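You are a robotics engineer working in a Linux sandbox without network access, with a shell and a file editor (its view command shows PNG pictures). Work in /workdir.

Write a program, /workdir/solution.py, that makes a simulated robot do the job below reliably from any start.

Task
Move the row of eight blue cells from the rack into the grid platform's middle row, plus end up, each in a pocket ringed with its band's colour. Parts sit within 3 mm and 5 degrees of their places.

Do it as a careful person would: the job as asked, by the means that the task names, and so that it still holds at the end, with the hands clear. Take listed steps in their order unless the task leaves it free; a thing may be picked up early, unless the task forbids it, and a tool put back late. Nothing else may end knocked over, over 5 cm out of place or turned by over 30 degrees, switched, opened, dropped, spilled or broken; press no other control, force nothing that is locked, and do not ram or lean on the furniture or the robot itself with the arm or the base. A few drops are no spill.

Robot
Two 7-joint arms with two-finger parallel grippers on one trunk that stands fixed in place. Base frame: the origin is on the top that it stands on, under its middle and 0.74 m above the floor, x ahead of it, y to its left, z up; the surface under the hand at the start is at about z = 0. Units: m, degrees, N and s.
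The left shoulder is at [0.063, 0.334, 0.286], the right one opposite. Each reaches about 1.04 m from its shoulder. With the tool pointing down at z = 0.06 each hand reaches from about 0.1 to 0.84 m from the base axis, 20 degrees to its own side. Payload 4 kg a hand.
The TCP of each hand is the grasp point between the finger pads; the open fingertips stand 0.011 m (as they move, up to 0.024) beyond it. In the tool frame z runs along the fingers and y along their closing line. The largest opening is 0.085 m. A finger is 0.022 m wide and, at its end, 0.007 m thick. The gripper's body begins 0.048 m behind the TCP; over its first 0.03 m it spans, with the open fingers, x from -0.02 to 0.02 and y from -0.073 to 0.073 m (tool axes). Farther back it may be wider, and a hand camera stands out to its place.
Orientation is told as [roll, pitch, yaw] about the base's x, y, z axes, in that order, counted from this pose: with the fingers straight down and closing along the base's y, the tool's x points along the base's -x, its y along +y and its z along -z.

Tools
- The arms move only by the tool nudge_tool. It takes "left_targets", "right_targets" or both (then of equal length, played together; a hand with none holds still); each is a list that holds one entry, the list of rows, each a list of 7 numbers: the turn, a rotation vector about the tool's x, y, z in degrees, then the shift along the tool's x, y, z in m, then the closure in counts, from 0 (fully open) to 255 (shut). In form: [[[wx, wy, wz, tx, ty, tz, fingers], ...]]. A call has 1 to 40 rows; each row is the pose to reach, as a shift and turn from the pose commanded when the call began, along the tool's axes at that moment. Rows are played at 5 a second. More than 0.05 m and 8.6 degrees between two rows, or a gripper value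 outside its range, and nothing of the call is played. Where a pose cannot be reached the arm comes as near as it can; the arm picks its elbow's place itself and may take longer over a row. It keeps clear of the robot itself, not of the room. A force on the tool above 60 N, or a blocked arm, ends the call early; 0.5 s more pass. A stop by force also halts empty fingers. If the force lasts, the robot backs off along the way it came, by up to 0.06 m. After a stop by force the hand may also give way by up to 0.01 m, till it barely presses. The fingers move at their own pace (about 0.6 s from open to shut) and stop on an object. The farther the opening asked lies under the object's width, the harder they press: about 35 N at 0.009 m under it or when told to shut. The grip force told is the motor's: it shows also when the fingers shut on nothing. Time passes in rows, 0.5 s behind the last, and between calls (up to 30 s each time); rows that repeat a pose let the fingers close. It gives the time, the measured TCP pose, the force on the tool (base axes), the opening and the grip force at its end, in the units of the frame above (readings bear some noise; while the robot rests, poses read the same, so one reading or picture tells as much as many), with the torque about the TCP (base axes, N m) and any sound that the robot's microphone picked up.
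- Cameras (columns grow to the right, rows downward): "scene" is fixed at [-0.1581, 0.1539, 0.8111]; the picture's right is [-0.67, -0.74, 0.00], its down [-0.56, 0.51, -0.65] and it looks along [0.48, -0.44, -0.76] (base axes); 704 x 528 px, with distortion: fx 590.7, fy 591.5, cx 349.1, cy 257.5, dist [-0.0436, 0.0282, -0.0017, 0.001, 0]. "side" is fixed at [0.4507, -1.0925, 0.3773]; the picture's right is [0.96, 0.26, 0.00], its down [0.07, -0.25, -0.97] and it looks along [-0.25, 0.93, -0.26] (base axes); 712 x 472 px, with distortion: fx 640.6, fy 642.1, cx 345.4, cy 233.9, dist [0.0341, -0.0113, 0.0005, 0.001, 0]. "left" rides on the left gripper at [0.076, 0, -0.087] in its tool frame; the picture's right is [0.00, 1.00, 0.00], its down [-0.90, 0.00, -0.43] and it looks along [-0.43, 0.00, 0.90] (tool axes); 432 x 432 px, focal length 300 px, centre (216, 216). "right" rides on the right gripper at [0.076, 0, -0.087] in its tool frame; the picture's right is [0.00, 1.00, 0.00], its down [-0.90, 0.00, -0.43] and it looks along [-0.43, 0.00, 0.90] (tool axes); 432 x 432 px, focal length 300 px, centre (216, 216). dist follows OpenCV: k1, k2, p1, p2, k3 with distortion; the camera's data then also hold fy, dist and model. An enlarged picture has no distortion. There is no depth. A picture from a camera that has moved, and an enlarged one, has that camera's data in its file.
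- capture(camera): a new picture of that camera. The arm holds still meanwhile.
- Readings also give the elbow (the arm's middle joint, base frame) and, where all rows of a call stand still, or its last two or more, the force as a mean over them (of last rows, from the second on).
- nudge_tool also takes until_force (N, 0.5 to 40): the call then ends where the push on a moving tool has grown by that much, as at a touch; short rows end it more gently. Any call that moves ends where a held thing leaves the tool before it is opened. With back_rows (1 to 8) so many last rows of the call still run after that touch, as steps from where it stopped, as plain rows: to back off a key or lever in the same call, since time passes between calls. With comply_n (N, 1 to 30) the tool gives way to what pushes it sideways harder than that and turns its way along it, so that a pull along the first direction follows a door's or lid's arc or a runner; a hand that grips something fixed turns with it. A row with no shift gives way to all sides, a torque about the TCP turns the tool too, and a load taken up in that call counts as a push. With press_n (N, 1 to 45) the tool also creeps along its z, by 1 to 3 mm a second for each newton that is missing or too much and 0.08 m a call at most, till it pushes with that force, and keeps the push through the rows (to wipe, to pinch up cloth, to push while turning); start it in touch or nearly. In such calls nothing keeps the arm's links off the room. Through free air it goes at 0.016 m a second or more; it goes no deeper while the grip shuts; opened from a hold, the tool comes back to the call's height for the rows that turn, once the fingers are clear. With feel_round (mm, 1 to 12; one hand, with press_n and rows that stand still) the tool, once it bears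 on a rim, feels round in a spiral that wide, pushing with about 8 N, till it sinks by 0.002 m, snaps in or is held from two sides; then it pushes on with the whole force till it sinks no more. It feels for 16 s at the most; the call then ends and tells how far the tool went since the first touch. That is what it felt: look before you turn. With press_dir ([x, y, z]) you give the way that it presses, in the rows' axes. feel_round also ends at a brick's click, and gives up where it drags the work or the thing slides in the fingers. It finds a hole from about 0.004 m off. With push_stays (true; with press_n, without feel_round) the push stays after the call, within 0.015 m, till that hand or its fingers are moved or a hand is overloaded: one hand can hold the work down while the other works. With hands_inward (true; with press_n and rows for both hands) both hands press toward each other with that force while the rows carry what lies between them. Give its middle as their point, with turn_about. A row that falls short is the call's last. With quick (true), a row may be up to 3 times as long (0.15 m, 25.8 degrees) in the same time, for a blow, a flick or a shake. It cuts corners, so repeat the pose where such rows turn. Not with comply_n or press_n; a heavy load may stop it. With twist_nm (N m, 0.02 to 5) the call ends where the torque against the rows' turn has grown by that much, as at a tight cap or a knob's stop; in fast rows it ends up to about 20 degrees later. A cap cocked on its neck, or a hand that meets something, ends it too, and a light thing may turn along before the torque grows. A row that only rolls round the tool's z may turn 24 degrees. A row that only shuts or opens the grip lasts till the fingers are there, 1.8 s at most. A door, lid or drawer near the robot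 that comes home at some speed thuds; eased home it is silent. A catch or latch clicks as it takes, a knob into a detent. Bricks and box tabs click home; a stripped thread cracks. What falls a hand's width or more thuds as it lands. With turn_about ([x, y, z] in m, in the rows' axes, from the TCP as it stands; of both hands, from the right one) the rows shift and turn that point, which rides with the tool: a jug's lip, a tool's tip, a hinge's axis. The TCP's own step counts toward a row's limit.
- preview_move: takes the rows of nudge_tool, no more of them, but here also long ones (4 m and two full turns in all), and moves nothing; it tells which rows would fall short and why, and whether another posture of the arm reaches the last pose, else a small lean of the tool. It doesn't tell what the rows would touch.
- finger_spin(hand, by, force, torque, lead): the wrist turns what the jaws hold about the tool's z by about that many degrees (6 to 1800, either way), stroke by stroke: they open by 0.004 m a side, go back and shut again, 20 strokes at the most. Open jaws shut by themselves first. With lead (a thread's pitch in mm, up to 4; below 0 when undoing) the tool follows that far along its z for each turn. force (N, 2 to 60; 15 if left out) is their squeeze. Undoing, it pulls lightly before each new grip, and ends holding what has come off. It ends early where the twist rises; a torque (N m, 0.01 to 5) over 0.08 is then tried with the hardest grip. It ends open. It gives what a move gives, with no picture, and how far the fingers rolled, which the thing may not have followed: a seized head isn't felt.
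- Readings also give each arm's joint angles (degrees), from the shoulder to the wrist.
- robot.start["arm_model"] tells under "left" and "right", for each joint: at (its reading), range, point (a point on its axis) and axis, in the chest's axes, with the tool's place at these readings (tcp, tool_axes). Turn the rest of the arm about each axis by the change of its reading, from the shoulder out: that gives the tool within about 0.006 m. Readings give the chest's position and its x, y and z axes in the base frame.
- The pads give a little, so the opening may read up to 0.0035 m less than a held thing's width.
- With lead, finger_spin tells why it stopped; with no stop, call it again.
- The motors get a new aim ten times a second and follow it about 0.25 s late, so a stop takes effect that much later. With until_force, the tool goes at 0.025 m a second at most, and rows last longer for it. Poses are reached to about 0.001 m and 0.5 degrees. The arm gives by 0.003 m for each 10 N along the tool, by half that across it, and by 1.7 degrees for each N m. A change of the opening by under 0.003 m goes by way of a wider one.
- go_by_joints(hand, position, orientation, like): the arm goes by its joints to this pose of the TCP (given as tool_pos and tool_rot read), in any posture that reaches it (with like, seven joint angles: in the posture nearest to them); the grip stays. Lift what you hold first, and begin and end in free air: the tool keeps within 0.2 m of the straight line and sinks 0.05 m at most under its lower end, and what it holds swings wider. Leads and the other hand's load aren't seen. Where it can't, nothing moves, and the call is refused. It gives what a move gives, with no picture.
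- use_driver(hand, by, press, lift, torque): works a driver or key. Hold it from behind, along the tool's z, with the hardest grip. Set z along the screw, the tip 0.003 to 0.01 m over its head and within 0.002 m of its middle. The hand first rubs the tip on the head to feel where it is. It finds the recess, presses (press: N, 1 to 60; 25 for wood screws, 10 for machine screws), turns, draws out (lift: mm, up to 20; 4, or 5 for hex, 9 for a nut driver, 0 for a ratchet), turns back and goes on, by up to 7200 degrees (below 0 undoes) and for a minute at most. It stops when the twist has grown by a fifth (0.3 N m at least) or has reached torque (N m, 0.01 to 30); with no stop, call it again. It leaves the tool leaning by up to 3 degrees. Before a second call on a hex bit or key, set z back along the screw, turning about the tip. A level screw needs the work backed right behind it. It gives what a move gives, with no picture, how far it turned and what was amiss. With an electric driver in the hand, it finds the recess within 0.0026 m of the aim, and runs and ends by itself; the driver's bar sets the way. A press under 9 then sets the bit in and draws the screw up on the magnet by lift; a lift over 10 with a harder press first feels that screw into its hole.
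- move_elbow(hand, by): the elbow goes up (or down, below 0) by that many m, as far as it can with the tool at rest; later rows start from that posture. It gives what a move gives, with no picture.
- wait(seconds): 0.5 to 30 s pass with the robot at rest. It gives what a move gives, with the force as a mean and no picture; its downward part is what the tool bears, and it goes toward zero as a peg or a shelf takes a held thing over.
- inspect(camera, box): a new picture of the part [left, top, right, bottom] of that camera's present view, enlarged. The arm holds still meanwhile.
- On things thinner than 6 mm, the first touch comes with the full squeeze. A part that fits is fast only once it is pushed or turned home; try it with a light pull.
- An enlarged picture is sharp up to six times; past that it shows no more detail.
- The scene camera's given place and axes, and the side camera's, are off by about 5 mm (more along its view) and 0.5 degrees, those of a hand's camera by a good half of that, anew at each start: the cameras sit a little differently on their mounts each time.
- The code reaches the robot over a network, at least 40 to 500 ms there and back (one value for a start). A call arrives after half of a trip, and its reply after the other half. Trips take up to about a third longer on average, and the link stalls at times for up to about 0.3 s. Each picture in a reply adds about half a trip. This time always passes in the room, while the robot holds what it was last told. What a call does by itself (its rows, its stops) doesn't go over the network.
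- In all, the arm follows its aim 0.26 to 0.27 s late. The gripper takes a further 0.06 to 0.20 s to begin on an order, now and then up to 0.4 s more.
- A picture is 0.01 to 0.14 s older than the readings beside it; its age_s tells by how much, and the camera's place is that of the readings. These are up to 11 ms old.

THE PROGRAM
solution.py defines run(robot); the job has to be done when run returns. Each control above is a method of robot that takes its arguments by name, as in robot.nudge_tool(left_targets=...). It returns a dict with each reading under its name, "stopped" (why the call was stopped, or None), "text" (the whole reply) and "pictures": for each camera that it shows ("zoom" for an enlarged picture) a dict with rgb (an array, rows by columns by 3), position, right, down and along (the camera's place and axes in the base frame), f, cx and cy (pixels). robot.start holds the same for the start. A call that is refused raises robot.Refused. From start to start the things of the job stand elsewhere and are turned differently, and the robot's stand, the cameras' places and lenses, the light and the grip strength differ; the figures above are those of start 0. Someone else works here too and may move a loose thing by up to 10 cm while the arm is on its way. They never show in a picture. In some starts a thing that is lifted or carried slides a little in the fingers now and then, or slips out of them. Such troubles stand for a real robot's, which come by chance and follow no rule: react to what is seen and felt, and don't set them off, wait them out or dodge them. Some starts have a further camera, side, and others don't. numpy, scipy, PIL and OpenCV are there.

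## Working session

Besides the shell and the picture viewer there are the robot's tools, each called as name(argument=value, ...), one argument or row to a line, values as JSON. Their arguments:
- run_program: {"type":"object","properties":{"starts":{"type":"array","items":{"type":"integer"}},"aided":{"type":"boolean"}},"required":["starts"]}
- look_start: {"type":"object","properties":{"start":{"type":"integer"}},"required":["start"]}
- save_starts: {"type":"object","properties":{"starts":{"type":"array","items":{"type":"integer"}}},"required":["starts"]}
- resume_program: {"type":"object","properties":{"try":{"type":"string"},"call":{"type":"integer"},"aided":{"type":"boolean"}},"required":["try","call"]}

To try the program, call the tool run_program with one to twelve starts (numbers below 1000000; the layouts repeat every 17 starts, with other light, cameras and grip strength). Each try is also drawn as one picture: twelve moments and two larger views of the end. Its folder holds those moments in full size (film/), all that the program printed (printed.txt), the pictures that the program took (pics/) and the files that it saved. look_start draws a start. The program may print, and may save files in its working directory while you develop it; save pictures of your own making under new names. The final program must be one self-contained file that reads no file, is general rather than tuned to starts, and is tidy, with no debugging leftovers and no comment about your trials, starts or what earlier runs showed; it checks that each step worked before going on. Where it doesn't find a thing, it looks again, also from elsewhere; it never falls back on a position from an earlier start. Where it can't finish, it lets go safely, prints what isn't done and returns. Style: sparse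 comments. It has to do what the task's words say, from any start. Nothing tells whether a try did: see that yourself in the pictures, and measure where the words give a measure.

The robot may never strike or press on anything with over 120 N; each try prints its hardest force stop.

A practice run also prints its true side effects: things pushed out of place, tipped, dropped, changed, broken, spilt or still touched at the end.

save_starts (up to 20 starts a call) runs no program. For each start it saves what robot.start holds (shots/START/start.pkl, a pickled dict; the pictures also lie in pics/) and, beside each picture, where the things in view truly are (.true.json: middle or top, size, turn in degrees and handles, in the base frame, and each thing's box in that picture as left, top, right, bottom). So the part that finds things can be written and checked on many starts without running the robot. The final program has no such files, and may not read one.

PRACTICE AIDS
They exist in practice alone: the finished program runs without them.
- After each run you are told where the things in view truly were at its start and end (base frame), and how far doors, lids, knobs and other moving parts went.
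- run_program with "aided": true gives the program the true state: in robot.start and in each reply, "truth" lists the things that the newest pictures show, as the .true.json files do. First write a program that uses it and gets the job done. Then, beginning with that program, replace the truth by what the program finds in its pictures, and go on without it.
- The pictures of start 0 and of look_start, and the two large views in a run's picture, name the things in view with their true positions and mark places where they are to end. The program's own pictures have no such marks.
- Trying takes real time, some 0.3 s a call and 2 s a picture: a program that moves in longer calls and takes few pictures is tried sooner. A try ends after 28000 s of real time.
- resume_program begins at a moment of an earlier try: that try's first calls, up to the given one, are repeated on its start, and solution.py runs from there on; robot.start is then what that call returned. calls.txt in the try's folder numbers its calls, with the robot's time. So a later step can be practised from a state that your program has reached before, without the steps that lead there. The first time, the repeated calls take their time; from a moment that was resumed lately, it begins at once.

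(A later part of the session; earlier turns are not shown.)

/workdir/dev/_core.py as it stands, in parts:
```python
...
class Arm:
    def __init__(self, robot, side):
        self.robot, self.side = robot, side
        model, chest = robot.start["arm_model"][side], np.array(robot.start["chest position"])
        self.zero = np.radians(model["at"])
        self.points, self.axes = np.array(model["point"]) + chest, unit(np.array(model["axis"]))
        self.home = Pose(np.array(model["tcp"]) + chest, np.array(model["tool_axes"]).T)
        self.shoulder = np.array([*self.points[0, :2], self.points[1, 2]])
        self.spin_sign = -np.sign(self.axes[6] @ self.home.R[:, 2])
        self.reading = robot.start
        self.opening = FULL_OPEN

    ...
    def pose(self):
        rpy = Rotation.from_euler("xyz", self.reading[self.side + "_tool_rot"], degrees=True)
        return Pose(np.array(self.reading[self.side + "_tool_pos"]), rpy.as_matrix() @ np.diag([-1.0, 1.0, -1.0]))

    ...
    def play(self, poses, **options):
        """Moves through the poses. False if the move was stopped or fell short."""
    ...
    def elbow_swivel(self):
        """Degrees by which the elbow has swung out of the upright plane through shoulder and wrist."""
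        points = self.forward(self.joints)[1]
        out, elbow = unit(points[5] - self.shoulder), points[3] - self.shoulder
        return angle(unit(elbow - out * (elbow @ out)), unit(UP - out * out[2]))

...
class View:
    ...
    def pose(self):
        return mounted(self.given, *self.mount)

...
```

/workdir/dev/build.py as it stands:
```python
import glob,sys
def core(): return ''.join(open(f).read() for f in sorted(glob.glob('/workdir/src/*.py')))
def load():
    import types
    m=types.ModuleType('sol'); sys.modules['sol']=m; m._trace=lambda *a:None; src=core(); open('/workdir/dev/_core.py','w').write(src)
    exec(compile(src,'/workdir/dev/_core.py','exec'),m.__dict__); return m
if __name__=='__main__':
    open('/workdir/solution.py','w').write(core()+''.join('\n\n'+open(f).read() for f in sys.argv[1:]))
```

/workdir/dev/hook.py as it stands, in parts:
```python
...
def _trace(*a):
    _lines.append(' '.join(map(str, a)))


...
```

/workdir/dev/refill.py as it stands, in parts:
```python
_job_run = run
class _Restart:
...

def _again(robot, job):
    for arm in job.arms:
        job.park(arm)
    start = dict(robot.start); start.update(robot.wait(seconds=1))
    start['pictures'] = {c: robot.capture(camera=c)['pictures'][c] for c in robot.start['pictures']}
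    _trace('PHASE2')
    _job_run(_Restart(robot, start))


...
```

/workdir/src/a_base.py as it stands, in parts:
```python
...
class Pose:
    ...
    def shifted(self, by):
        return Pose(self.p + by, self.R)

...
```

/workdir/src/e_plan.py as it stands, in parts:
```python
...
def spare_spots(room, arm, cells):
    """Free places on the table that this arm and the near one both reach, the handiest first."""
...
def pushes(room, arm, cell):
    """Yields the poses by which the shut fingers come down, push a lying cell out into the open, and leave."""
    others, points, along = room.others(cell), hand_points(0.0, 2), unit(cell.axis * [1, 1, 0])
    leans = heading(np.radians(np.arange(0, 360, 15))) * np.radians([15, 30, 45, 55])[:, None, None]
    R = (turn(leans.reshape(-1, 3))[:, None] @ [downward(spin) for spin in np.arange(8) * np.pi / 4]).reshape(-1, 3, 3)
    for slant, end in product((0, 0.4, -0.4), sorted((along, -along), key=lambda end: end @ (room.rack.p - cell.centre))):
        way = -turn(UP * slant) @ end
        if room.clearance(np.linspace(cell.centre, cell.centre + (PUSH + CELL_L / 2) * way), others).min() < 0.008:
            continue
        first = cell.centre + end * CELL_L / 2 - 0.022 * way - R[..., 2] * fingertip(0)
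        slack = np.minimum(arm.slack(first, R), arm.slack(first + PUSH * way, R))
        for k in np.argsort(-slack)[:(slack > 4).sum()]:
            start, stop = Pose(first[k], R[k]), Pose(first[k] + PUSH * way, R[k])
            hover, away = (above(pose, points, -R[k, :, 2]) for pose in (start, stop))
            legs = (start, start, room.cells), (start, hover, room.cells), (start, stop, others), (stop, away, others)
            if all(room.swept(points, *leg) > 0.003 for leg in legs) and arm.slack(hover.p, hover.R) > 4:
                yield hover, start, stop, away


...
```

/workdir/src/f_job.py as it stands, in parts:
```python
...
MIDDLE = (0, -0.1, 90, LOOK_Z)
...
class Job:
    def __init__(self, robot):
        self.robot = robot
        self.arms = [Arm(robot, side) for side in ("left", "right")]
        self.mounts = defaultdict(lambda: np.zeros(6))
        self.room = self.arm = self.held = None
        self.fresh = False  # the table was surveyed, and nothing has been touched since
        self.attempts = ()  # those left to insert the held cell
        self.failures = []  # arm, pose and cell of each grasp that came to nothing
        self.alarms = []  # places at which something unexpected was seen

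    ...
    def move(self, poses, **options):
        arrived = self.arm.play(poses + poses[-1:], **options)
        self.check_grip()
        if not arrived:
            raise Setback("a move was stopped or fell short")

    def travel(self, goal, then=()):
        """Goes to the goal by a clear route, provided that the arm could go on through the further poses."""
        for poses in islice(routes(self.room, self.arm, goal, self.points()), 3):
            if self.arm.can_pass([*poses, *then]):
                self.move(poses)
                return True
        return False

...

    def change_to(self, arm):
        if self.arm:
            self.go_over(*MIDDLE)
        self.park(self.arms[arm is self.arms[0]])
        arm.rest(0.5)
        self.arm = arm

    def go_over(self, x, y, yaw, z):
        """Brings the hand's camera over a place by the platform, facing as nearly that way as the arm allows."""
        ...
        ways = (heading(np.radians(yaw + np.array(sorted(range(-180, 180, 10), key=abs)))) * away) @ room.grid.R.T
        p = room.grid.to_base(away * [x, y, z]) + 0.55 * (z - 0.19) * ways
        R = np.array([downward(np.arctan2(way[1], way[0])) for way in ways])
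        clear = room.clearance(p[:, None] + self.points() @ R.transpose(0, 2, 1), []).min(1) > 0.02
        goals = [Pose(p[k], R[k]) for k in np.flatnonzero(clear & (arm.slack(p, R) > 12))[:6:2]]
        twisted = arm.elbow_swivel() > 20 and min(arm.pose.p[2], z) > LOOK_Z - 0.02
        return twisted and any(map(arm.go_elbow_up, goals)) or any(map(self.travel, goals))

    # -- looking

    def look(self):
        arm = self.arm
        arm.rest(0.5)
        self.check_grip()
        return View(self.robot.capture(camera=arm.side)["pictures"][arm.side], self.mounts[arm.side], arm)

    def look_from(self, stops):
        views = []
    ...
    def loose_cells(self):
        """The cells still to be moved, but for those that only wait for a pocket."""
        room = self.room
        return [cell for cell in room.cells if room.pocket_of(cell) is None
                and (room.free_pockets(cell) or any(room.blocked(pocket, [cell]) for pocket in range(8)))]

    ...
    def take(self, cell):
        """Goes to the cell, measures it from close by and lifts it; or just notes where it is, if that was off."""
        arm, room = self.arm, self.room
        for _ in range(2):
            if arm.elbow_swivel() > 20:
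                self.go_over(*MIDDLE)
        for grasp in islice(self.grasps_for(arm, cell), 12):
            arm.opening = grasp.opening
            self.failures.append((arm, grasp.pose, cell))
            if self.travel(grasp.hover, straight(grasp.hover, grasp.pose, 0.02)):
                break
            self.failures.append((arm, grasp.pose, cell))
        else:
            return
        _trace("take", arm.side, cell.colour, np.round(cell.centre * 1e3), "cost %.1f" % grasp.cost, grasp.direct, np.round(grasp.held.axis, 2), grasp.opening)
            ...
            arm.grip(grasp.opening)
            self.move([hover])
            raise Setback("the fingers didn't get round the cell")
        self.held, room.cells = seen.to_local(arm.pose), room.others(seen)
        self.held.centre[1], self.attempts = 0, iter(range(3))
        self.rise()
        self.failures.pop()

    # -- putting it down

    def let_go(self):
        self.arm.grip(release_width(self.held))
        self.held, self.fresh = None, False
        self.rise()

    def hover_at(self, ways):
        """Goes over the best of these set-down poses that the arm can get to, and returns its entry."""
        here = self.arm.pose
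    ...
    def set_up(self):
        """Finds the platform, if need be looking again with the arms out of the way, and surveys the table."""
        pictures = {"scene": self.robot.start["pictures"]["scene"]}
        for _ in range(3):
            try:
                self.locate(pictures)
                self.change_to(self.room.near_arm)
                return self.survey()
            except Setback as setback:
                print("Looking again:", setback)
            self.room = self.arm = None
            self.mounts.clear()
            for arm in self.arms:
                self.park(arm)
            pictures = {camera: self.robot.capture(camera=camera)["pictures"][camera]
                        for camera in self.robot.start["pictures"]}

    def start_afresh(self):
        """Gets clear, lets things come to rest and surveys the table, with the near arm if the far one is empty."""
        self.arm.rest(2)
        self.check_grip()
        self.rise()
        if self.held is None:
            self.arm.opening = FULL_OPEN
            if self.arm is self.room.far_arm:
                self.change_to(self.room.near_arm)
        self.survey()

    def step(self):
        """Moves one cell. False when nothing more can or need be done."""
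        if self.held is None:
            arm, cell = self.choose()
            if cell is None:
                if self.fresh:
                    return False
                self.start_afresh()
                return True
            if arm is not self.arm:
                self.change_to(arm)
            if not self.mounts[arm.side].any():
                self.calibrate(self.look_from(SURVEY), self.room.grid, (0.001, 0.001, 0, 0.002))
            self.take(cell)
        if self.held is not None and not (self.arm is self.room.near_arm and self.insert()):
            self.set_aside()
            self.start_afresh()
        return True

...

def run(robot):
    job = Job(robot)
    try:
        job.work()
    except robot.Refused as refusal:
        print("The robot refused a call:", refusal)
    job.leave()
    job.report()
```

```bash
cd /workdir && python3 - <<'EOF'
def sub(p,a,b):
    s=open(p).read(); assert s.count(a)==1,(p,a,s.count(a)); open(p,'w').write(s.replace(a,b))
sub('src/e_plan.py','''    for slant, end in product((0, 0.4, -0.4), sorted((along, -along), key=lambda end: end @ (room.rack.p - cell.centre))):
''','''    handy = np.mean([room.rack.p, *spare_spots(room, room.near_arm, others)], axis=0) - cell.centre
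    for slant, end in product((0, 0.4, -0.4), sorted((along, -along), key=lambda end: end @ handy)):
''')
sub('src/f_job.py','''    def change_to(self, arm):
        if self.arm:
''','''    def change_to(self, arm):
        if arm is self.arm:
            return
        if self.arm:
''')
sub('src/f_job.py','''    # -- looking
''','''    def raise_elbow(self):
        for _ in range(2):
            if self.arm.elbow_swivel() > 20:
                self.go_over(*MIDDLE)

    # -- looking
''')
sub('src/f_job.py','''        for _ in range(2):
            if arm.elbow_swivel() > 20:
                self.go_over(*MIDDLE)
        for grasp''','''        self.raise_elbow()
        for grasp''')
sub('src/f_job.py','''    # -- putting it down
''','''    def push_out(self):
        """Pushes a lying cell that can't be grasped into the open. False if there is none, or no way to do it."""
        room, lying = self.room, [cell for cell in self.loose_cells() if abs(cell.axis[2]) < 0.7]
        for arm, cell in product((room.near_arm, room.far_arm), lying if self.pushed < 5 else []):
            for hover, start, stop, away in islice(pushes(room, arm, cell), 8):
                self.change_to(arm)
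                self.raise_elbow()
                arm.opening = 0.0
                if self.travel(hover, [start, stop]):
                    _trace("push", arm.side, np.round(start.p * 1e3), np.round(stop.p * 1e3))
                    self.pushed, self.fresh = self.pushed + 1, False
                    if arm.play([start, start], until_force=5):
                        arm.play([stop], until_force=7)
                    self.move([arm.pose.shifted(away.p - stop.p)])
                    return True
        return False

    # -- putting it down
''')
sub('src/f_job.py','''                if self.fresh:
                    return False
''','''                if self.fresh and not self.push_out():
                    return False
''')
sub('src/f_job.py','''            if arm is not self.arm:
                self.change_to(arm)
            if not self.mounts''','''            self.change_to(arm)
            if not self.mounts''')
sub('src/f_job.py','''            if self.arm is self.room.far_arm:
                self.change_to(self.room.near_arm)
''','''            self.change_to(self.room.near_arm)
''')
sub('src/f_job.py','''        self.failures = []''','''        self.pushed = 0  # times that a cell was pushed
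        self.failures = []''')
EOF
cat > dev/mk_resume.py <<'EOF'
import pickle,sys,json,numpy as np
start,log=pickle.load(open('/workdir/runs/%s/log.pkl'%sys.argv[1],'rb'))
s=open('/workdir/dev/refill.py').read()
model=json.dumps({k:start[k] for k in('arm_model','chest position')},default=lambda a:np.asarray(a).tolist())
open('/workdir/dev/resume.py','w').write(s[:s.index('def _again')]+'''def run(robot):
    start = %s
    start.update(robot.wait(seconds=1))
    start['pictures'] = {c: robot.capture(camera=c)['pictures'][c] for c in %r}
    _job_run(_Restart(robot, start))
'''%(model,list(start['pictures'])))
EOF
cat > dev/nograsp.py <<'EOF'
_grasps_for = Job.grasps_for
Job.grasps_for = lambda s, arm, cell: iter(()) if abs(cell.axis[2]) < 0.7 and not s.pushed else _grasps_for(s, arm, cell)
EOF
python3 dev/mk_resume.py 015_start14 && python3 dev/build.py dev/nograsp.py dev/resume.py dev/hook.py; tail -2 runs/015_start14/calls.txt runs/015_start2/calls.txt runs/015_start9/calls.txt | cut -c1-100
```

```text
tail: option used in invalid context -- 2
```

```bash
cd /workdir; for s in 14 2 9; do tail -n 2 runs/015_start$s/calls.txt | cut -c1-200; done; cat dev/resume.py dev/nograsp.py dev/hook.py; wc -l src/*.py
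```

```text
270 433.6 s capture
271 442.1 s nudge_tool
361 680.8 s capture
362 690.4 s nudge_tool
370 612.2 s capture
371 623.0 s nudge_tool
_job_run = run


class _Restart:
    def __init__(s, robot, start):
        s._r, s.start, s.Refused = robot, start, robot.Refused
    def __getattr__(s, name):
        return getattr(s._r, name)


def run(robot):
    start = {"arm_model": {"left": {"at": [11.8, 15.13, 50.61, 84.69, -11.7, 85.68, -141.28], "range": [[-175.0, 175.0], [-126.0, 126.0], [-175.0, 175.0], [2.0, 145.0], [-175.0, 175.0], [-117.0, 117.0], [-175.0, 175.0]], "point": [[0.06, 0.33, -0.1283], [0.0611, 0.3353, 0.0], [0.1162, 0.3303, 0.2031], [0.1737, 0.3141, 0.4049], [0.3397, 0.4392, 0.3879], [0.4223, 0.5051, 0.3799], [0.4224, 0.5049, 0.2124]], "axis": [[0.0, 0.0, -1.0], [0.2045, 0.9789, 0.0], [0.2555, -0.0534, 0.9653], [-0.6006, 0.7737, 0.2017], [0.778, 0.6236, -0.0757], [-0.6255, 0.7803, -0.0004], [0.0001, -0.0005, -1.0]], "slides": [false, false, false, false, false, false, false], "tcp": [0.4224, 0.5048, 0.0704], "tool_axes": [[-1.0, 0.0, -0.0001], [0.0, 1.0, -0.0005], [0.0001, -0.0005, -1.0]]}, "right": {"at": [53.84, 24.36, 6.72, 66.27, -2.86, 89.47, 132.28], "range": [[-175.0, 175.0], [-126.0, 126.0], [-175.0, 175.0], [2.0, 145.0], [-175.0, 175.0], [-117.0, 117.0], [-175.0, 175.0]], "point": [[0.06, -0.33, -0.1283], [0.0643, -0.3332, 0.0], [0.1207, -0.2669, 0.1917], [0.1672, -0.1925, 0.383], [0.3028, -0.0341, 0.3809], [0.3739, 0.0444, 0.3801], [0.3737, 0.0448, 0.2126]], "axis": [[0.0, 0.0, 1.0], [-0.8074, 0.59, 0.0], [-0.2434, -0.3331, -0.911], [-0.7389, 0.6721, -0.0483], [-0.6731, -0.7395, 0.0085], [-0.7395, 0.6731, 0.0016], [0.0006, -0.0017, 1.0]], "slides": [false, false, false, false, false, false, false], "tcp": [0.3736, 0.045, 0.0706], "tool_axes":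 [[-1.0, 0.0006, 0.0006], [0.0006, 1.0, 0.0017], [-0.0006, 0.0017, -1.0]]}}, "chest position": [0.0001, -0.0001, 0.286]}
    start.update(robot.wait(seconds=1))
    start['pictures'] = {c: robot.capture(camera=c)['pictures'][c] for c in ['scene', 'right', 'left', 'side']}
    _job_run(_Restart(robot, start))
_grasps_for = Job.grasps_for
Job.grasps_for = lambda s, arm, cell: iter(()) if abs(cell.axis[2]) < 0.7 and not s.pushed else _grasps_for(s, arm, cell)
_lines, _print = [], print


def _trace(*a):
    _lines.append(' '.join(map(str, a)))


def print(*a):
    _trace(*a); _print(*a)


class _Logger:
    def __init__(s, robot):
        s._r, s.start, s.Refused, s.log = robot, robot.start, robot.Refused, []
    def __getattr__(s, name):
        import time
        def call(**k):
            t = time.time()
            try:
                r = getattr(s._r, name)(**k)
            except s.Refused as e:
                _trace('   #REFUSED', name, e); s.log.append((name, k, None)); raise
            s.log.append((name, k, r))
            extra = {a: b for a, b in r.items() if not a.startswith(('left_', 'right_', 'chest')) and 'joints allow' not in a and a not in ('text', 'pictures', 'truth', 'time', 'taken') and b is not None}
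            h = k.get('hand') or ('left' if 'left_targets' in k else 'right')
            n = len(k[h + '_targets'][0]) if h + '_targets' in k else ''
            o = {a: b for a, b in k.items() if 'targets' not in a and a not in ('position', 'orientation', 'like', 'box', 'hand')}
            if 'left_tool_pos' in r:
                _trace('   #%d' % len(s.log), name[:5], h[0], n, o or '', 't', r['time'], *[r[h + '_' + a] for a in ('tool_pos', 'joint angles', 'gripper_width', 'ft_force')], extra or '')
            else:
                _trace('   #%d' % len(s.log), name, o or '', extra or '')
            return r
        return call


_run = run


def run(robot):
    import pickle, time, traceback
    lg = _Logger(robot); t = time.time(); c = time.process_time()
    try:
        _run(lg)
    except Exception:
        print(traceback.format_exc())
    finally:
        print('real %.0f cpu %.0f' % (time.time() - t, time.process_time() - c))
        pickle.dump((robot.start, lg.log), open('log.pkl', 'wb'))
        open('trace.txt', 'w').write('\n'.join(_lines) + '\n')
  170 src/a_base.py
  135 src/b_arm.py
  242 src/c_view.py
  267 src/d_cells.py
  341 src/e_plan.py
  469 src/f_job.py
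 1624 total
```

```bash
cd /workdir; cat src/f_job.py
```

```text
# ---------------------------------------------------------------- the job

STEPS = 45
LOOK_Z, PARK_Z = 0.30, 0.42
OVER_RIM = (GRID_Z - FLOOR_Z + 0.005) * UP
ROUGH, SLIGHT = (0.006, 0.004, 0.0025, 0.0015), (0.002, 0.002, 0.0005, 0.005)  # reaches and leeway for fit_platform
# Where to look on the platform's axes, x counted away from the arm; where the camera should face; from how high.
MIDDLE = (0, -0.1, 90, LOOK_Z)
SURVEY = [(0.13, -0.13, 90, LOOK_Z), (0.13, -0.13, 10, LOOK_Z), (-0.14, -0.16, 20, LOOK_Z), (-0.13, -0.13, 120, LOOK_Z)]
CLOSE_UPS = [(-0.04, 0, 140, 0.15), (0.08, 0, 0, 0.15)]
SEARCH = [(-0.3, -0.1), (0.33, -0.08), (0.3, -0.3), (0.05, -0.32), (0.0, -0.02), (0.52, -0.15), (-0.45, -0.2)]


class Setback(Exception):
    """A step didn't go as planned, so the table has to be looked at again."""


class Job:
    def __init__(self, robot):
        self.robot = robot
        self.arms = [Arm(robot, side) for side in ("left", "right")]
        self.mounts = defaultdict(lambda: np.zeros(6))
        self.room = self.arm = self.held = None
        self.fresh = False  # the table was surveyed, and nothing has been touched since
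        self.attempts = ()  # those left to insert the held cell
        self.pushed = 0  # times that a cell was pushed
        self.failures = []  # arm, pose and cell of each grasp that came to nothing
        self.alarms = []  # places at which something unexpected was seen

    # -- moving

    def points(self):
        if self.held is None:
            return hand_points(self.arm.opening, 2)
        load = cell_points(self.held)
        return np.vstack([hand_points(grip_width(self.held), 2), load, load + 0.012 * UP])

    def check_grip(self):
        if self.held is not None and abs(self.arm.width - grip_width(self.held)) > 0.008:
            self.held = None
            self.arm.grip(self.arm.width + 0.005)
            raise Setback("the cell has slipped out of the fingers")

    def move(self, poses, **options):
        arrived = self.arm.play(poses + poses[-1:], **options)
        self.check_grip()
        if not arrived:
            raise Setback("a move was stopped or fell short")

    def travel(self, goal, then=()):
        """Goes to the goal by a clear route, provided that the arm could go on through the further poses."""
        for poses in islice(routes(self.room, self.arm, goal, self.points()), 3):
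            if self.arm.can_pass([*poses, *then]):
                self.move(poses)
                return True
        return False

    def rise(self):
        self.move([above(self.arm.pose, self.points())])

    def park(self, arm):
        """Lifts an arm and swings it out to its own side of the table."""
        arm.rest(0.5)
        here, room = arm.pose, self.room
        bearing, *_, spin = arm.polar(here)
        if room:
            bearings, sign = np.radians(np.arange(-130, 131, 2)), -1 if arm is room.near_arm else 1
            outward = sign * (room.grid.to_local(arm.shoulder + 0.4 * heading(bearings))[:, 1] + 0.145)
            aside = bearings[np.argmin(np.abs(bearings - bearing) + 30 * np.maximum(0.405 - outward, 0))]
        else:
            aside = bearing + 0.4 * np.sign(arm.shoulder[1])
        lifted = here.shifted(max(0.33 - here.p[2], 0) * UP)
        high, parked = (arm.from_polar([b, 0.4, PARK_Z, 0, 0, spin]) for b in (bearing, aside))
        arm.play([lifted, *arm.swing(lifted, high, arm.joints[6]), *arm.swing(high, parked, arm.joints[6])])

    def change_to(self, arm):
        if arm is self.arm:
            return
        if self.arm:
            self.go_over(*MIDDLE)
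        self.park(self.arms[arm is self.arms[0]])
        arm.rest(0.5)
        self.arm = arm

    def go_over(self, x, y, yaw, z):
        """Brings the hand's camera over a place by the platform, facing as nearly that way as the arm allows."""
        arm, room = self.arm, self.room
        away = np.array([-np.sign(room.grid.to_local(arm.shoulder)[0]), 1, 1])
        ways = (heading(np.radians(yaw + np.array(sorted(range(-180, 180, 10), key=abs)))) * away) @ room.grid.R.T
        p = room.grid.to_base(away * [x, y, z]) + 0.55 * (z - 0.19) * ways
        R = np.array([downward(np.arctan2(way[1], way[0])) for way in ways])
        clear = room.clearance(p[:, None] + self.points() @ R.transpose(0, 2, 1), []).min(1) > 0.02
        goals = [Pose(p[k], R[k]) for k in np.flatnonzero(clear & (arm.slack(p, R) > 12))[:6:2]]
        twisted = arm.elbow_swivel() > 20 and min(arm.pose.p[2], z) > LOOK_Z - 0.02
        return twisted and any(map(arm.go_elbow_up, goals)) or any(map(self.travel, goals))

    def raise_elbow(self):
        for _ in range(2):
            if self.arm.elbow_swivel() > 20:
                self.go_over(*MIDDLE)

    # -- looking

    def look(self):
        arm = self.arm
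        arm.rest(0.5)
        self.check_grip()
        return View(self.robot.capture(camera=arm.side)["pictures"][arm.side], self.mounts[arm.side], arm)

    def look_from(self, stops):
        views = []
        for stop in stops:
            if self.go_over(*stop):
                view = self.look()
                views.append(view.without([self.held.to_base(view.tool)] if self.held else []))
        return views

    def locate(self, pictures):
        """Finds the platform and the rack roughly, in pictures of the whole table."""
        views = [View(picture, self.mounts[camera]) for camera, picture in pictures.items()]
        grid, _, view = max(((*find_row([view], ring_marks, GRID_Z, (0.4, 0), 0.5), view) for view in views),
                            key=lambda found: found[1])
        rack = find_rack([view], grid)
        if grid.to_local(rack.p)[1] > 0:
            grid = Pose(grid.p, grid.R @ turn(UP * np.pi))
        self.room = Room(grid, rack, self.arms)

    def fit_rings(self, views, grid, leeway, calibrate=False):
        """Fits the platform to the views. False if they don't bear it out."""
        if len(views) < 2:
            return False
        bare = [view.without(self.room.cells) for view in views]
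        grid, support = fit_platform(bare, grid, ROUGH, leeway, calibrate)
        _trace("rings", self.arm.side, len(views), support, np.round(grid.p * 1e3, 1), np.round(views[0].mount * 1e3, 1))
        if support < 22 * len(views):
            return False
        self.room.grid = grid
        return True

    def calibrate(self, views, grid, leeway):
        """Fits the mount of the hand's camera to the rings, in these views and then also in some from close by."""
        if not (self.fit_rings(views, grid, leeway, True)
                and self.fit_rings(views + self.look_from(CLOSE_UPS), self.room.grid, leeway, True)):
            self.mounts[self.arm.side][:] = 0
            raise Setback("the platform's rings aren't seen")

    def survey(self):
        """Measures the platform, the rack and all cells with the hand's camera."""
        room, views = self.room, self.look_from(SURVEY)
        if len(views) < 2:
            raise Setback("the platform can't be looked at")
        if not room.rings:
            self.calibrate(views, find_platform(views, room.grid), (0.01, 0.01, 0, 0.02))
            rings = [COLOURS[k] for k in ring_colours(views, room.grid).argmax(1)]
            if any(rings.count(colour) != 2 for colour in COLOURS):
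                raise Setback("the rings' colours aren't clear")
            room.rings = rings
        elif not (self.fit_rings(views, room.grid, SLIGHT) or self.fit_rings(views, find_platform(views, room.grid), SLIGHT)):
            raise Setback("the platform's rings aren't seen")
        room.rack = find_rack(views, room.grid)
        covers = [cover(view, room.slabs) for view in views]
        room.cells = [room.seat(pocket) for pocket in range(8) if is_seated(views, covers, room.seat(pocket))]
        self.add_cells(views, room.places((-0.42, 0.42), (-0.44, 0.09), 0.005))
        for x, y in SEARCH:
            if self.missing() and (views := self.look_from([(x, y, yaw, LOOK_Z) for yaw in (90, 0)])):
                self.add_cells(views, room.places((-0.7, 0.7), (-0.44, 0.11), 0.005))
        self.fresh = True
        _trace("rack", np.round(room.grid.to_local(room.rack.p) * 1e3), " ".join("%s%s" % (c.colour[0], room.pocket_of(c) if room.pocket_of(c) is not None else str(np.int32(np.round([*c.centre * 1e3, angle(c.axis, UP)])))) for c in room.cells))

    def missing(self):
        """The colours of which fewer than two cells are accounted for."""
        colours = [cell.colour for cell in [*self.room.cells, self.held] if cell]
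        return [colour for colour in COLOURS if colours.count(colour) < 2]

    def add_cells(self, views, places):
        room = self.room
        if self.missing():
            for cell in map(settled, find_cells(views, room.slabs, places, room.cells)):
                if cell.colour in self.missing() and room.cell_distance(cell.centre[None], room.cells)[0] > 0.008:
                    room.cells.append(cell)

    def check_surroundings(self, view, place):
        """Makes sure that no cell has come to be near this place since the survey."""
        known = self.room.cells + ([self.held.to_base(view.tool)] if self.held else [])
        _trace("      stray", round(stray_blue(view, known, place, self.room.grid) * 1e6))
        if (stray_blue(view, known, place, self.room.grid) > 0.0003
                and all(np.linalg.norm(place - alarm) > 0.02 for alarm in self.alarms)):
            self.alarms.append(place)
            raise Setback("a cell stands where none was")

    # -- taking a cell

    def rank(self, cell):
        """Cells go in the leaflet's order, except that one which gives trouble is put off."""
        tries = sum(np.linalg.norm(cell.centre - other.centre) < 0.015 for _, _, other in self.failures)
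        return tries // 5, COLOURS.index(cell.colour)

    def loose_cells(self):
        """The cells still to be moved, but for those that only wait for a pocket."""
        room = self.room
        return [cell for cell in room.cells if room.pocket_of(cell) is None
                and (room.free_pockets(cell) or any(room.blocked(pocket, [cell]) for pocket in range(8)))]

    def grasps_for(self, arm, cell):
        """The far arm only fetches a cell to where the near arm can take it."""
        room = self.room
        for grasp in grasps(room, arm, cell, room.free_pockets(cell) if arm is room.near_arm else []):
            if sum(near(grasp.pose, pose, 0.012, 12) for other, pose, _ in self.failures if other is arm) < 2:
                yield grasp

    def choose(self):
        """The arm and the cell to go on with: the easiest way in the first rank that has any."""
        for _, group in groupby(sorted(self.loose_cells(), key=self.rank), self.rank):
            cells, options = list(group), []
            for extra, arm in ((0, self.room.near_arm), (3, self.room.far_arm)):
                if all(cost > 9 for cost, _, _ in options):
                    options += [(grasp.cost + extra, arm, cell)
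                                for cell in cells for grasp in islice(self.grasps_for(arm, cell), 1)]
            if options:
                return min(options, key=lambda option: option[0])[1:]
        return None, None

    def take(self, cell):
        """Goes to the cell, measures it from close by and lifts it; or just notes where it is, if that was off."""
        arm, room = self.arm, self.room
        self.raise_elbow()
        for grasp in islice(self.grasps_for(arm, cell), 12):
            arm.opening = grasp.opening
            self.failures.append((arm, grasp.pose, cell))
            if self.travel(grasp.hover, straight(grasp.hover, grasp.pose, 0.02)):
                break
            self.failures.append((arm, grasp.pose, cell))
        else:
            return
        _trace("take", arm.side, cell.colour, np.round(cell.centre * 1e3), "cost %.1f" % grasp.cost, grasp.direct, np.round(grasp.held.axis, 2), grasp.opening)
        view = self.look()
        seen = find_again(view, room.slabs, cell)
        if seen is None:
            raise Setback("the cell is no longer where it was")
        room.cells = room.others(cell) + [seen]
        self.check_surroundings(view, seen.centre)
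        if np.linalg.norm(seen.centre - cell.centre) > 0.004 or angle(seen.axis, cell.axis) > 8:
            return
        hover, pose = grasp.hover.carried(cell, seen), grasp.pose.carried(cell, seen)
        self.fresh = False
        self.move([hover])
        reached = arm.play([pose, pose], until_force=7) or near(arm.pose, pose, 0.005, 3)
        if reached:
            arm.grip(0)
        if not reached or abs(arm.width - grip_width(grasp.held)) > 0.005:
            arm.grip(grasp.opening)
            self.move([hover])
            raise Setback("the fingers didn't get round the cell")
        self.held, room.cells = seen.to_local(arm.pose), room.others(seen)
        self.held.centre[1], self.attempts = 0, iter(range(3))
        self.rise()
        self.failures.pop()

    def push_out(self):
        """Pushes a lying cell that can't be grasped into the open. False if there is none, or no way to do it."""
        room, lying = self.room, [cell for cell in self.loose_cells() if abs(cell.axis[2]) < 0.7]
        for arm, cell in product((room.near_arm, room.far_arm), lying if self.pushed < 5 else []):
            for hover, start, stop, away in islice(pushes(room, arm, cell), 8):
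                self.change_to(arm)
                self.raise_elbow()
                arm.opening = 0.0
                if self.travel(hover, [start, stop]):
                    _trace("push", arm.side, np.round(start.p * 1e3), np.round(stop.p * 1e3))
                    self.pushed, self.fresh = self.pushed + 1, False
                    if arm.play([start, start], until_force=5):
                        arm.play([stop], until_force=7)
                    self.move([arm.pose.shifted(away.p - stop.p)])
                    return True
        return False

    # -- putting it down

    def let_go(self):
        self.arm.grip(release_width(self.held))
        self.held, self.fresh = None, False
        self.rise()

    def hover_at(self, ways):
        """Goes over the best of these set-down poses that the arm can get to, and returns its entry."""
        here = self.arm.pose
        for way in sorted(ways, key=lambda way: way[0] + turned_by(way[1], here) / 300)[:10]:
            hover = above(way[1], self.points())
            if self.travel(hover, straight(hover, way[1], 0.02)):
                return way
        return None

    def aim(self, view, pocket, close):
        """Measures the held cell and its pocket in one picture. Returns the pose that seats it, or None."""
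        room, held = self.room, find_held(view, self.held, self.room.cells)
        if held is None:
            return None
        self.held, cell = held, held.to_base(view.tool)
        reaches = (0.002 if close else 0.004, 0.002, 0.0012)
        grid, support = fit_platform([view.without([*room.cells, cell])], room.grid, reaches, SLIGHT)
        _trace("      platform", support, np.round((room.seat(pocket, grid).centre - room.seat(pocket).centre) * 1e3, 2))
        if support < 12 and not close:
            raise Setback("the platform is no longer where it was")
        return view.tool.carried(cell, room.seat(pocket, grid if support >= 12 else room.grid))

    def line_up(self, pocket, planned):
        """Brings the held cell just over its pocket, by sight.

        Returns the pose that seats it; None if the cell isn't made out, or has slid so that the hand has no room.
        """
        room, view = self.room, self.look()
        goal = self.aim(view, pocket, close=False)
        if goal is not None:
            self.check_surroundings(view, room.seat(pocket).centre)
        for step in range(4):
            if goal is None or not (near(goal, planned, 0.004, 4) or has_room(room, self.arm, goal)):
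                return None
            _trace("   aim", pocket, np.round((goal.p - self.arm.pose.p) * 1e3, 2), "%.2f" % turned_by(goal, self.arm.pose))
            if step == 3 or near(goal.shifted(OVER_RIM), self.arm.pose, 0.0013, 1.5):
                return goal
            if not near(goal.shifted(OVER_RIM), self.arm.pose, 0.005, 5):
                self.move([above(goal, self.points())])
            self.move([goal.shifted(OVER_RIM)], until_force=7)
            goal = self.aim(self.look(), pocket, close=True)

    def insert(self):
        """Puts the held cell into a pocket of its colour. False if it can't be done with this hold."""
        room = self.room
        for attempt in self.attempts:
            pockets = room.free_pockets(self.held) if insertable(self.held) else []
            way = self.hover_at([(cost + pocket / 4, pose, pocket) for pocket in pockets
                                 for cost, pose in set_downs(room, self.arm, self.held, room.seat(pocket), room.cells)])
            if way is None:
                return False
            _, planned, pocket = way
            goal = self.line_up(pocket, planned)
            if goal is not None and self.press_in(goal, feel=attempt > 0):
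                self.let_go()
                self.confirm(pocket)
                return True
            self.rise()
        return False

    def press_in(self, goal, feel):
        """Lowers the cell into its pocket, if asked feeling for the hole. True if it has gone in."""
        arm = self.arm
        arm.play([goal.shifted(OVER_RIM), goal.shifted(0.0005 * UP)], until_force=12)
        if feel and arm.pose.p[2] > goal.p[2] + 0.012:
            arm.play([arm.pose] * 3, press_n=10, feel_round=4, press_dir=(-UP @ arm.pose.R).tolist())
        _trace("   in", np.round((arm.pose.p - goal.p) * 1e3, 1), arm.reading[arm.side + "_ft_force"])
        self.check_grip()
        return arm.pose.p[2] < goal.p[2] + 0.006

    def confirm(self, pocket):
        view, seat = self.look(), self.room.seat(pocket)
        if not is_seated([view], [cover(view, self.room.slabs)], seat):
            raise Setback("the cell isn't seen in its pocket")
        self.room.cells.append(seat)

    def set_aside(self):
        """Puts the held cell down on the table, so that the near arm can take it anew."""
        arm, room = self.arm, self.room
        for _ in range(3):
            way = self.hover_at(set_asides(room, arm, self.held, staging(room, arm, room.cells), room.cells))
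            if way is None:
                raise Setback("there is no place to put the cell down")
            pose, view, planned = way[1], self.look(), self.held.to_base(way[1])
            self.held = not endwise(self.held) and find_held(view, self.held, room.cells) or self.held
            self.check_surroundings(view, planned.centre)
            corrected = pose.carried(self.held.to_base(pose), planned)
            if near(corrected, pose, 0.004, 4):
                break
        _trace("aside", np.round(planned.centre * 1e3), np.round(planned.axis, 2))
        self.move([above(corrected, self.points())])
        arm.play([corrected.shifted(-0.003 * UP)], until_force=4)
        _trace("   down", np.round((arm.pose.p - corrected.p) * 1e3, 1))
        self.let_go()
        room.cells.append(planned)

    # -- the whole

    def set_up(self):
        """Finds the platform, if need be looking again with the arms out of the way, and surveys the table."""
        pictures = {"scene": self.robot.start["pictures"]["scene"]}
        for _ in range(3):
            try:
                self.locate(pictures)
                self.change_to(self.room.near_arm)
                return self.survey()
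            except Setback as setback:
                print("Looking again:", setback)
            self.room = self.arm = None
            self.mounts.clear()
            for arm in self.arms:
                self.park(arm)
            pictures = {camera: self.robot.capture(camera=camera)["pictures"][camera]
                        for camera in self.robot.start["pictures"]}

    def start_afresh(self):
        """Gets clear, lets things come to rest and surveys the table, with the near arm if the far one is empty."""
        self.arm.rest(2)
        self.check_grip()
        self.rise()
        if self.held is None:
            self.arm.opening = FULL_OPEN
            self.change_to(self.room.near_arm)
        self.survey()

    def step(self):
        """Moves one cell. False when nothing more can or need be done."""
        if self.held is None:
            arm, cell = self.choose()
            if cell is None:
                if self.fresh and not self.push_out():
                    return False
                self.start_afresh()
                return True
            self.change_to(arm)
            if not self.mounts[arm.side].any():
                self.calibrate(self.look_from(SURVEY), self.room.grid, (0.001, 0.001, 0, 0.002))
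            self.take(cell)
        if self.held is not None and not (self.arm is self.room.near_arm and self.insert()):
            self.set_aside()
            self.start_afresh()
        return True

    def work(self):
        self.set_up()
        upset = False
        for _ in range(STEPS if self.room else 0):
            try:
                if upset:
                    self.start_afresh()
                upset = False
                if not self.step():
                    break
            except Setback as setback:
                print("Looking again:", setback)
                upset = True

    def leave(self):
        """Puts down what is still held and takes the hand clear."""
        if self.arm is None:
            return
        if self.held is not None:
            with suppress(Setback):
                self.set_aside()
        if self.held is not None:
            self.arm.play([self.arm.pose.shifted(-self.arm.pose.p[2] * UP)], until_force=4)
            self.arm.grip(release_width(self.held))
        self.arm.play([self.arm.pose.shifted(max(0.2 - self.arm.pose.p[2], 0) * UP)])

    def report(self):
        if self.room is None:
            return print("Not done: the platform wasn't found.")
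        filled = {self.room.pocket_of(cell) for cell in self.room.cells}
        empty = [colour for pocket, colour in enumerate(self.room.rings) if pocket not in filled]
        print(f"Not done: no cell in these pockets: {', '.join(empty)}." if empty else "Done: all eight cells are in place.")


def run(robot):
    job = Job(robot)
    try:
        job.work()
    except robot.Refused as refusal:
        print("The robot refused a call:", refusal)
    job.leave()
    job.report()
```

resume_program(
  try="015_start14",
  call=271,
  aided=true,
)

```text
start 14: the program ran to its end; ended at 435 s after 0 calls; force stops 0; side effects: none; picture: runs/016_start14/film.png
truly, at the start (base frame, m): green-banded cell middle [0.523, 0.46, 0.035], turned -75.0 degrees; red-banded cell middle [0.328, 0.393, 0.035], turned 111.0 degrees; white-banded cell middle [0.275, 0.327, 0.035], turned -64.0 degrees; yellow-banded cell middle [0.459, 0.36, 0.044], turned 82.0 degrees; white-banded cell middle [0.207, 0.308, 0.035], turned 58.0 degrees; red-banded cell middle [0.395, 0.21, 0.047], turned -175.0 degrees; green-banded cell middle [0.156, 0.262, 0.035], turned 51.0 degrees; yellow-banded cell middle [0.143, 0.195, 0.035], turned -55.0 degrees; leaflet middle [0.621, 0.01, 0.133], turned -127.0 degrees; cell rack middle [0.332, 0.304, 0.02], turned -135.0 degrees
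truly, at the end (base frame, m): green-banded cell middle [0.529, 0.451, 0.035], turned -76.0 degrees; red-banded cell middle [0.52, 0.273, 0.047], turned -179.0 degrees; white-banded cell middle [0.275, 0.327, 0.035], turned -64.0 degrees; yellow-banded cell middle [0.456, 0.181, 0.05], turned 4.0 degrees; white-banded cell middle [0.207, 0.308, 0.035], turned 58.0 degrees; red-banded cell middle [0.312, 0.214, 0.016], turned 135.0 degrees; green-banded cell middle [0.348, 0.115, 0.05], turned 168.0 degrees; yellow-banded cell middle [0.488, 0.242, 0.047], turned -130.0 degrees; cell rack middle [0.332, 0.305, 0.02], turned -135.0 degrees; leaflet middle [0.621, 0.01, 0.133], turned -127.0 degrees; red tape roll middle [0.339, -0.269, 0.007], turned -135.0 degrees; green tape roll middle [0.371, -0.357, 0.007], turned -135.0 degrees
Traceback (most recent call last):
  File "solution.py", line 1690, in run
    _run(lg)
    ~~~~^^^^
  File "solution.py", line 1642, in run
    start = {"arm_model": {"left": {"at": [11.8, 15.13, 50.61, 84.69, -11.7, 85.68, -141.28], "range": [[-175.0, 175.0], [-126.0, 126.0], [-175.0, 175.0], [2.0, 145.0], [-175.0, 175.0], [-117.0, 117.0], [-175.0, 175.0]], "point": [[0.06, 0.33, -0.1283], [0.0611, 0.3353, 0.0], [0.1162, 0.3303, 0.2031], [0.1737, 0.3141, 0.4049], [0.3397, 0.4392, 0.3879], [0.4223, 0.5051, 0.3799], [0.4224, 0.5049, 0.2124]], "axis": [[0.0, 0.0, -1.0], [0.2045, 0.9789, 0.0], [0.2555, -0.0534, 0.9653], [-0.6006, 0.7737, 0.2017], [0.778, 0.6236, -0.0757], [-0.6255, 0.7803, -0.0004], [0.0001, -0.0005, -1.0]], "slides": [false, false, false, false, false, false, false], "tcp": [0.4224, 0.5048, 0.0704], "tool_axes": [[-1.0, 0.0, -0.0001], [0.0, 1.0, -0.0005], [0.0001, -0.0005, -1.0]]}, "right": {"at": [53.84, 24.36, 6.72, 66.27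, -2.86, 89.47, 132.28], "range": [[-175.0, 175.0], [-126.0, 126.0], [-175.0, 175.0], [2.0, 145.0], [-175.0, 175.0], [-117.0, 117.0], [-175.0, 175.0]], "point": [[0.06, -0.33, -0.1283], [0.0643, -0.3332, 0.0], [0.1207, -0.2669, 0.1917], [0.1672, -0.1925, 0.383], [0.3028, -0.0341, 0.3809], [0.3739, 0.0444, 0.3801], [0.3737, 0.0448, 0.2126]], "axis": [[0.0, 0.0, 1.0], [-0.8074, 0.59, 0.0], [-0.2434, -0.3331, -0.911], [-0.7389, 0.6721, -0.0483], [-0.6731, -0.7395, 0.0085], [-0.7395, 0.6731, 0.0016], [0.0006, -0.0017, 1.0]], "slides": [false, false, false, false, false, false, false], "tcp": [0.3736, 0.045, 0.0706], "tool_axes": [[-1.0, 0.0006, 0.0006], [0.0006, 1.0, 0.0017], [-0.0006, 0.0017, -1.0]]}}, "chest position": [0.0001, -0.0001, 0.286]}
                                                                                                                                                                                                                                                                                                                                                                                                                                                                                                                                                                                                                           ^^^^^
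NameError: name 'false' is not defined. Did you mean: 'False'?

real 0 cpu 0
```

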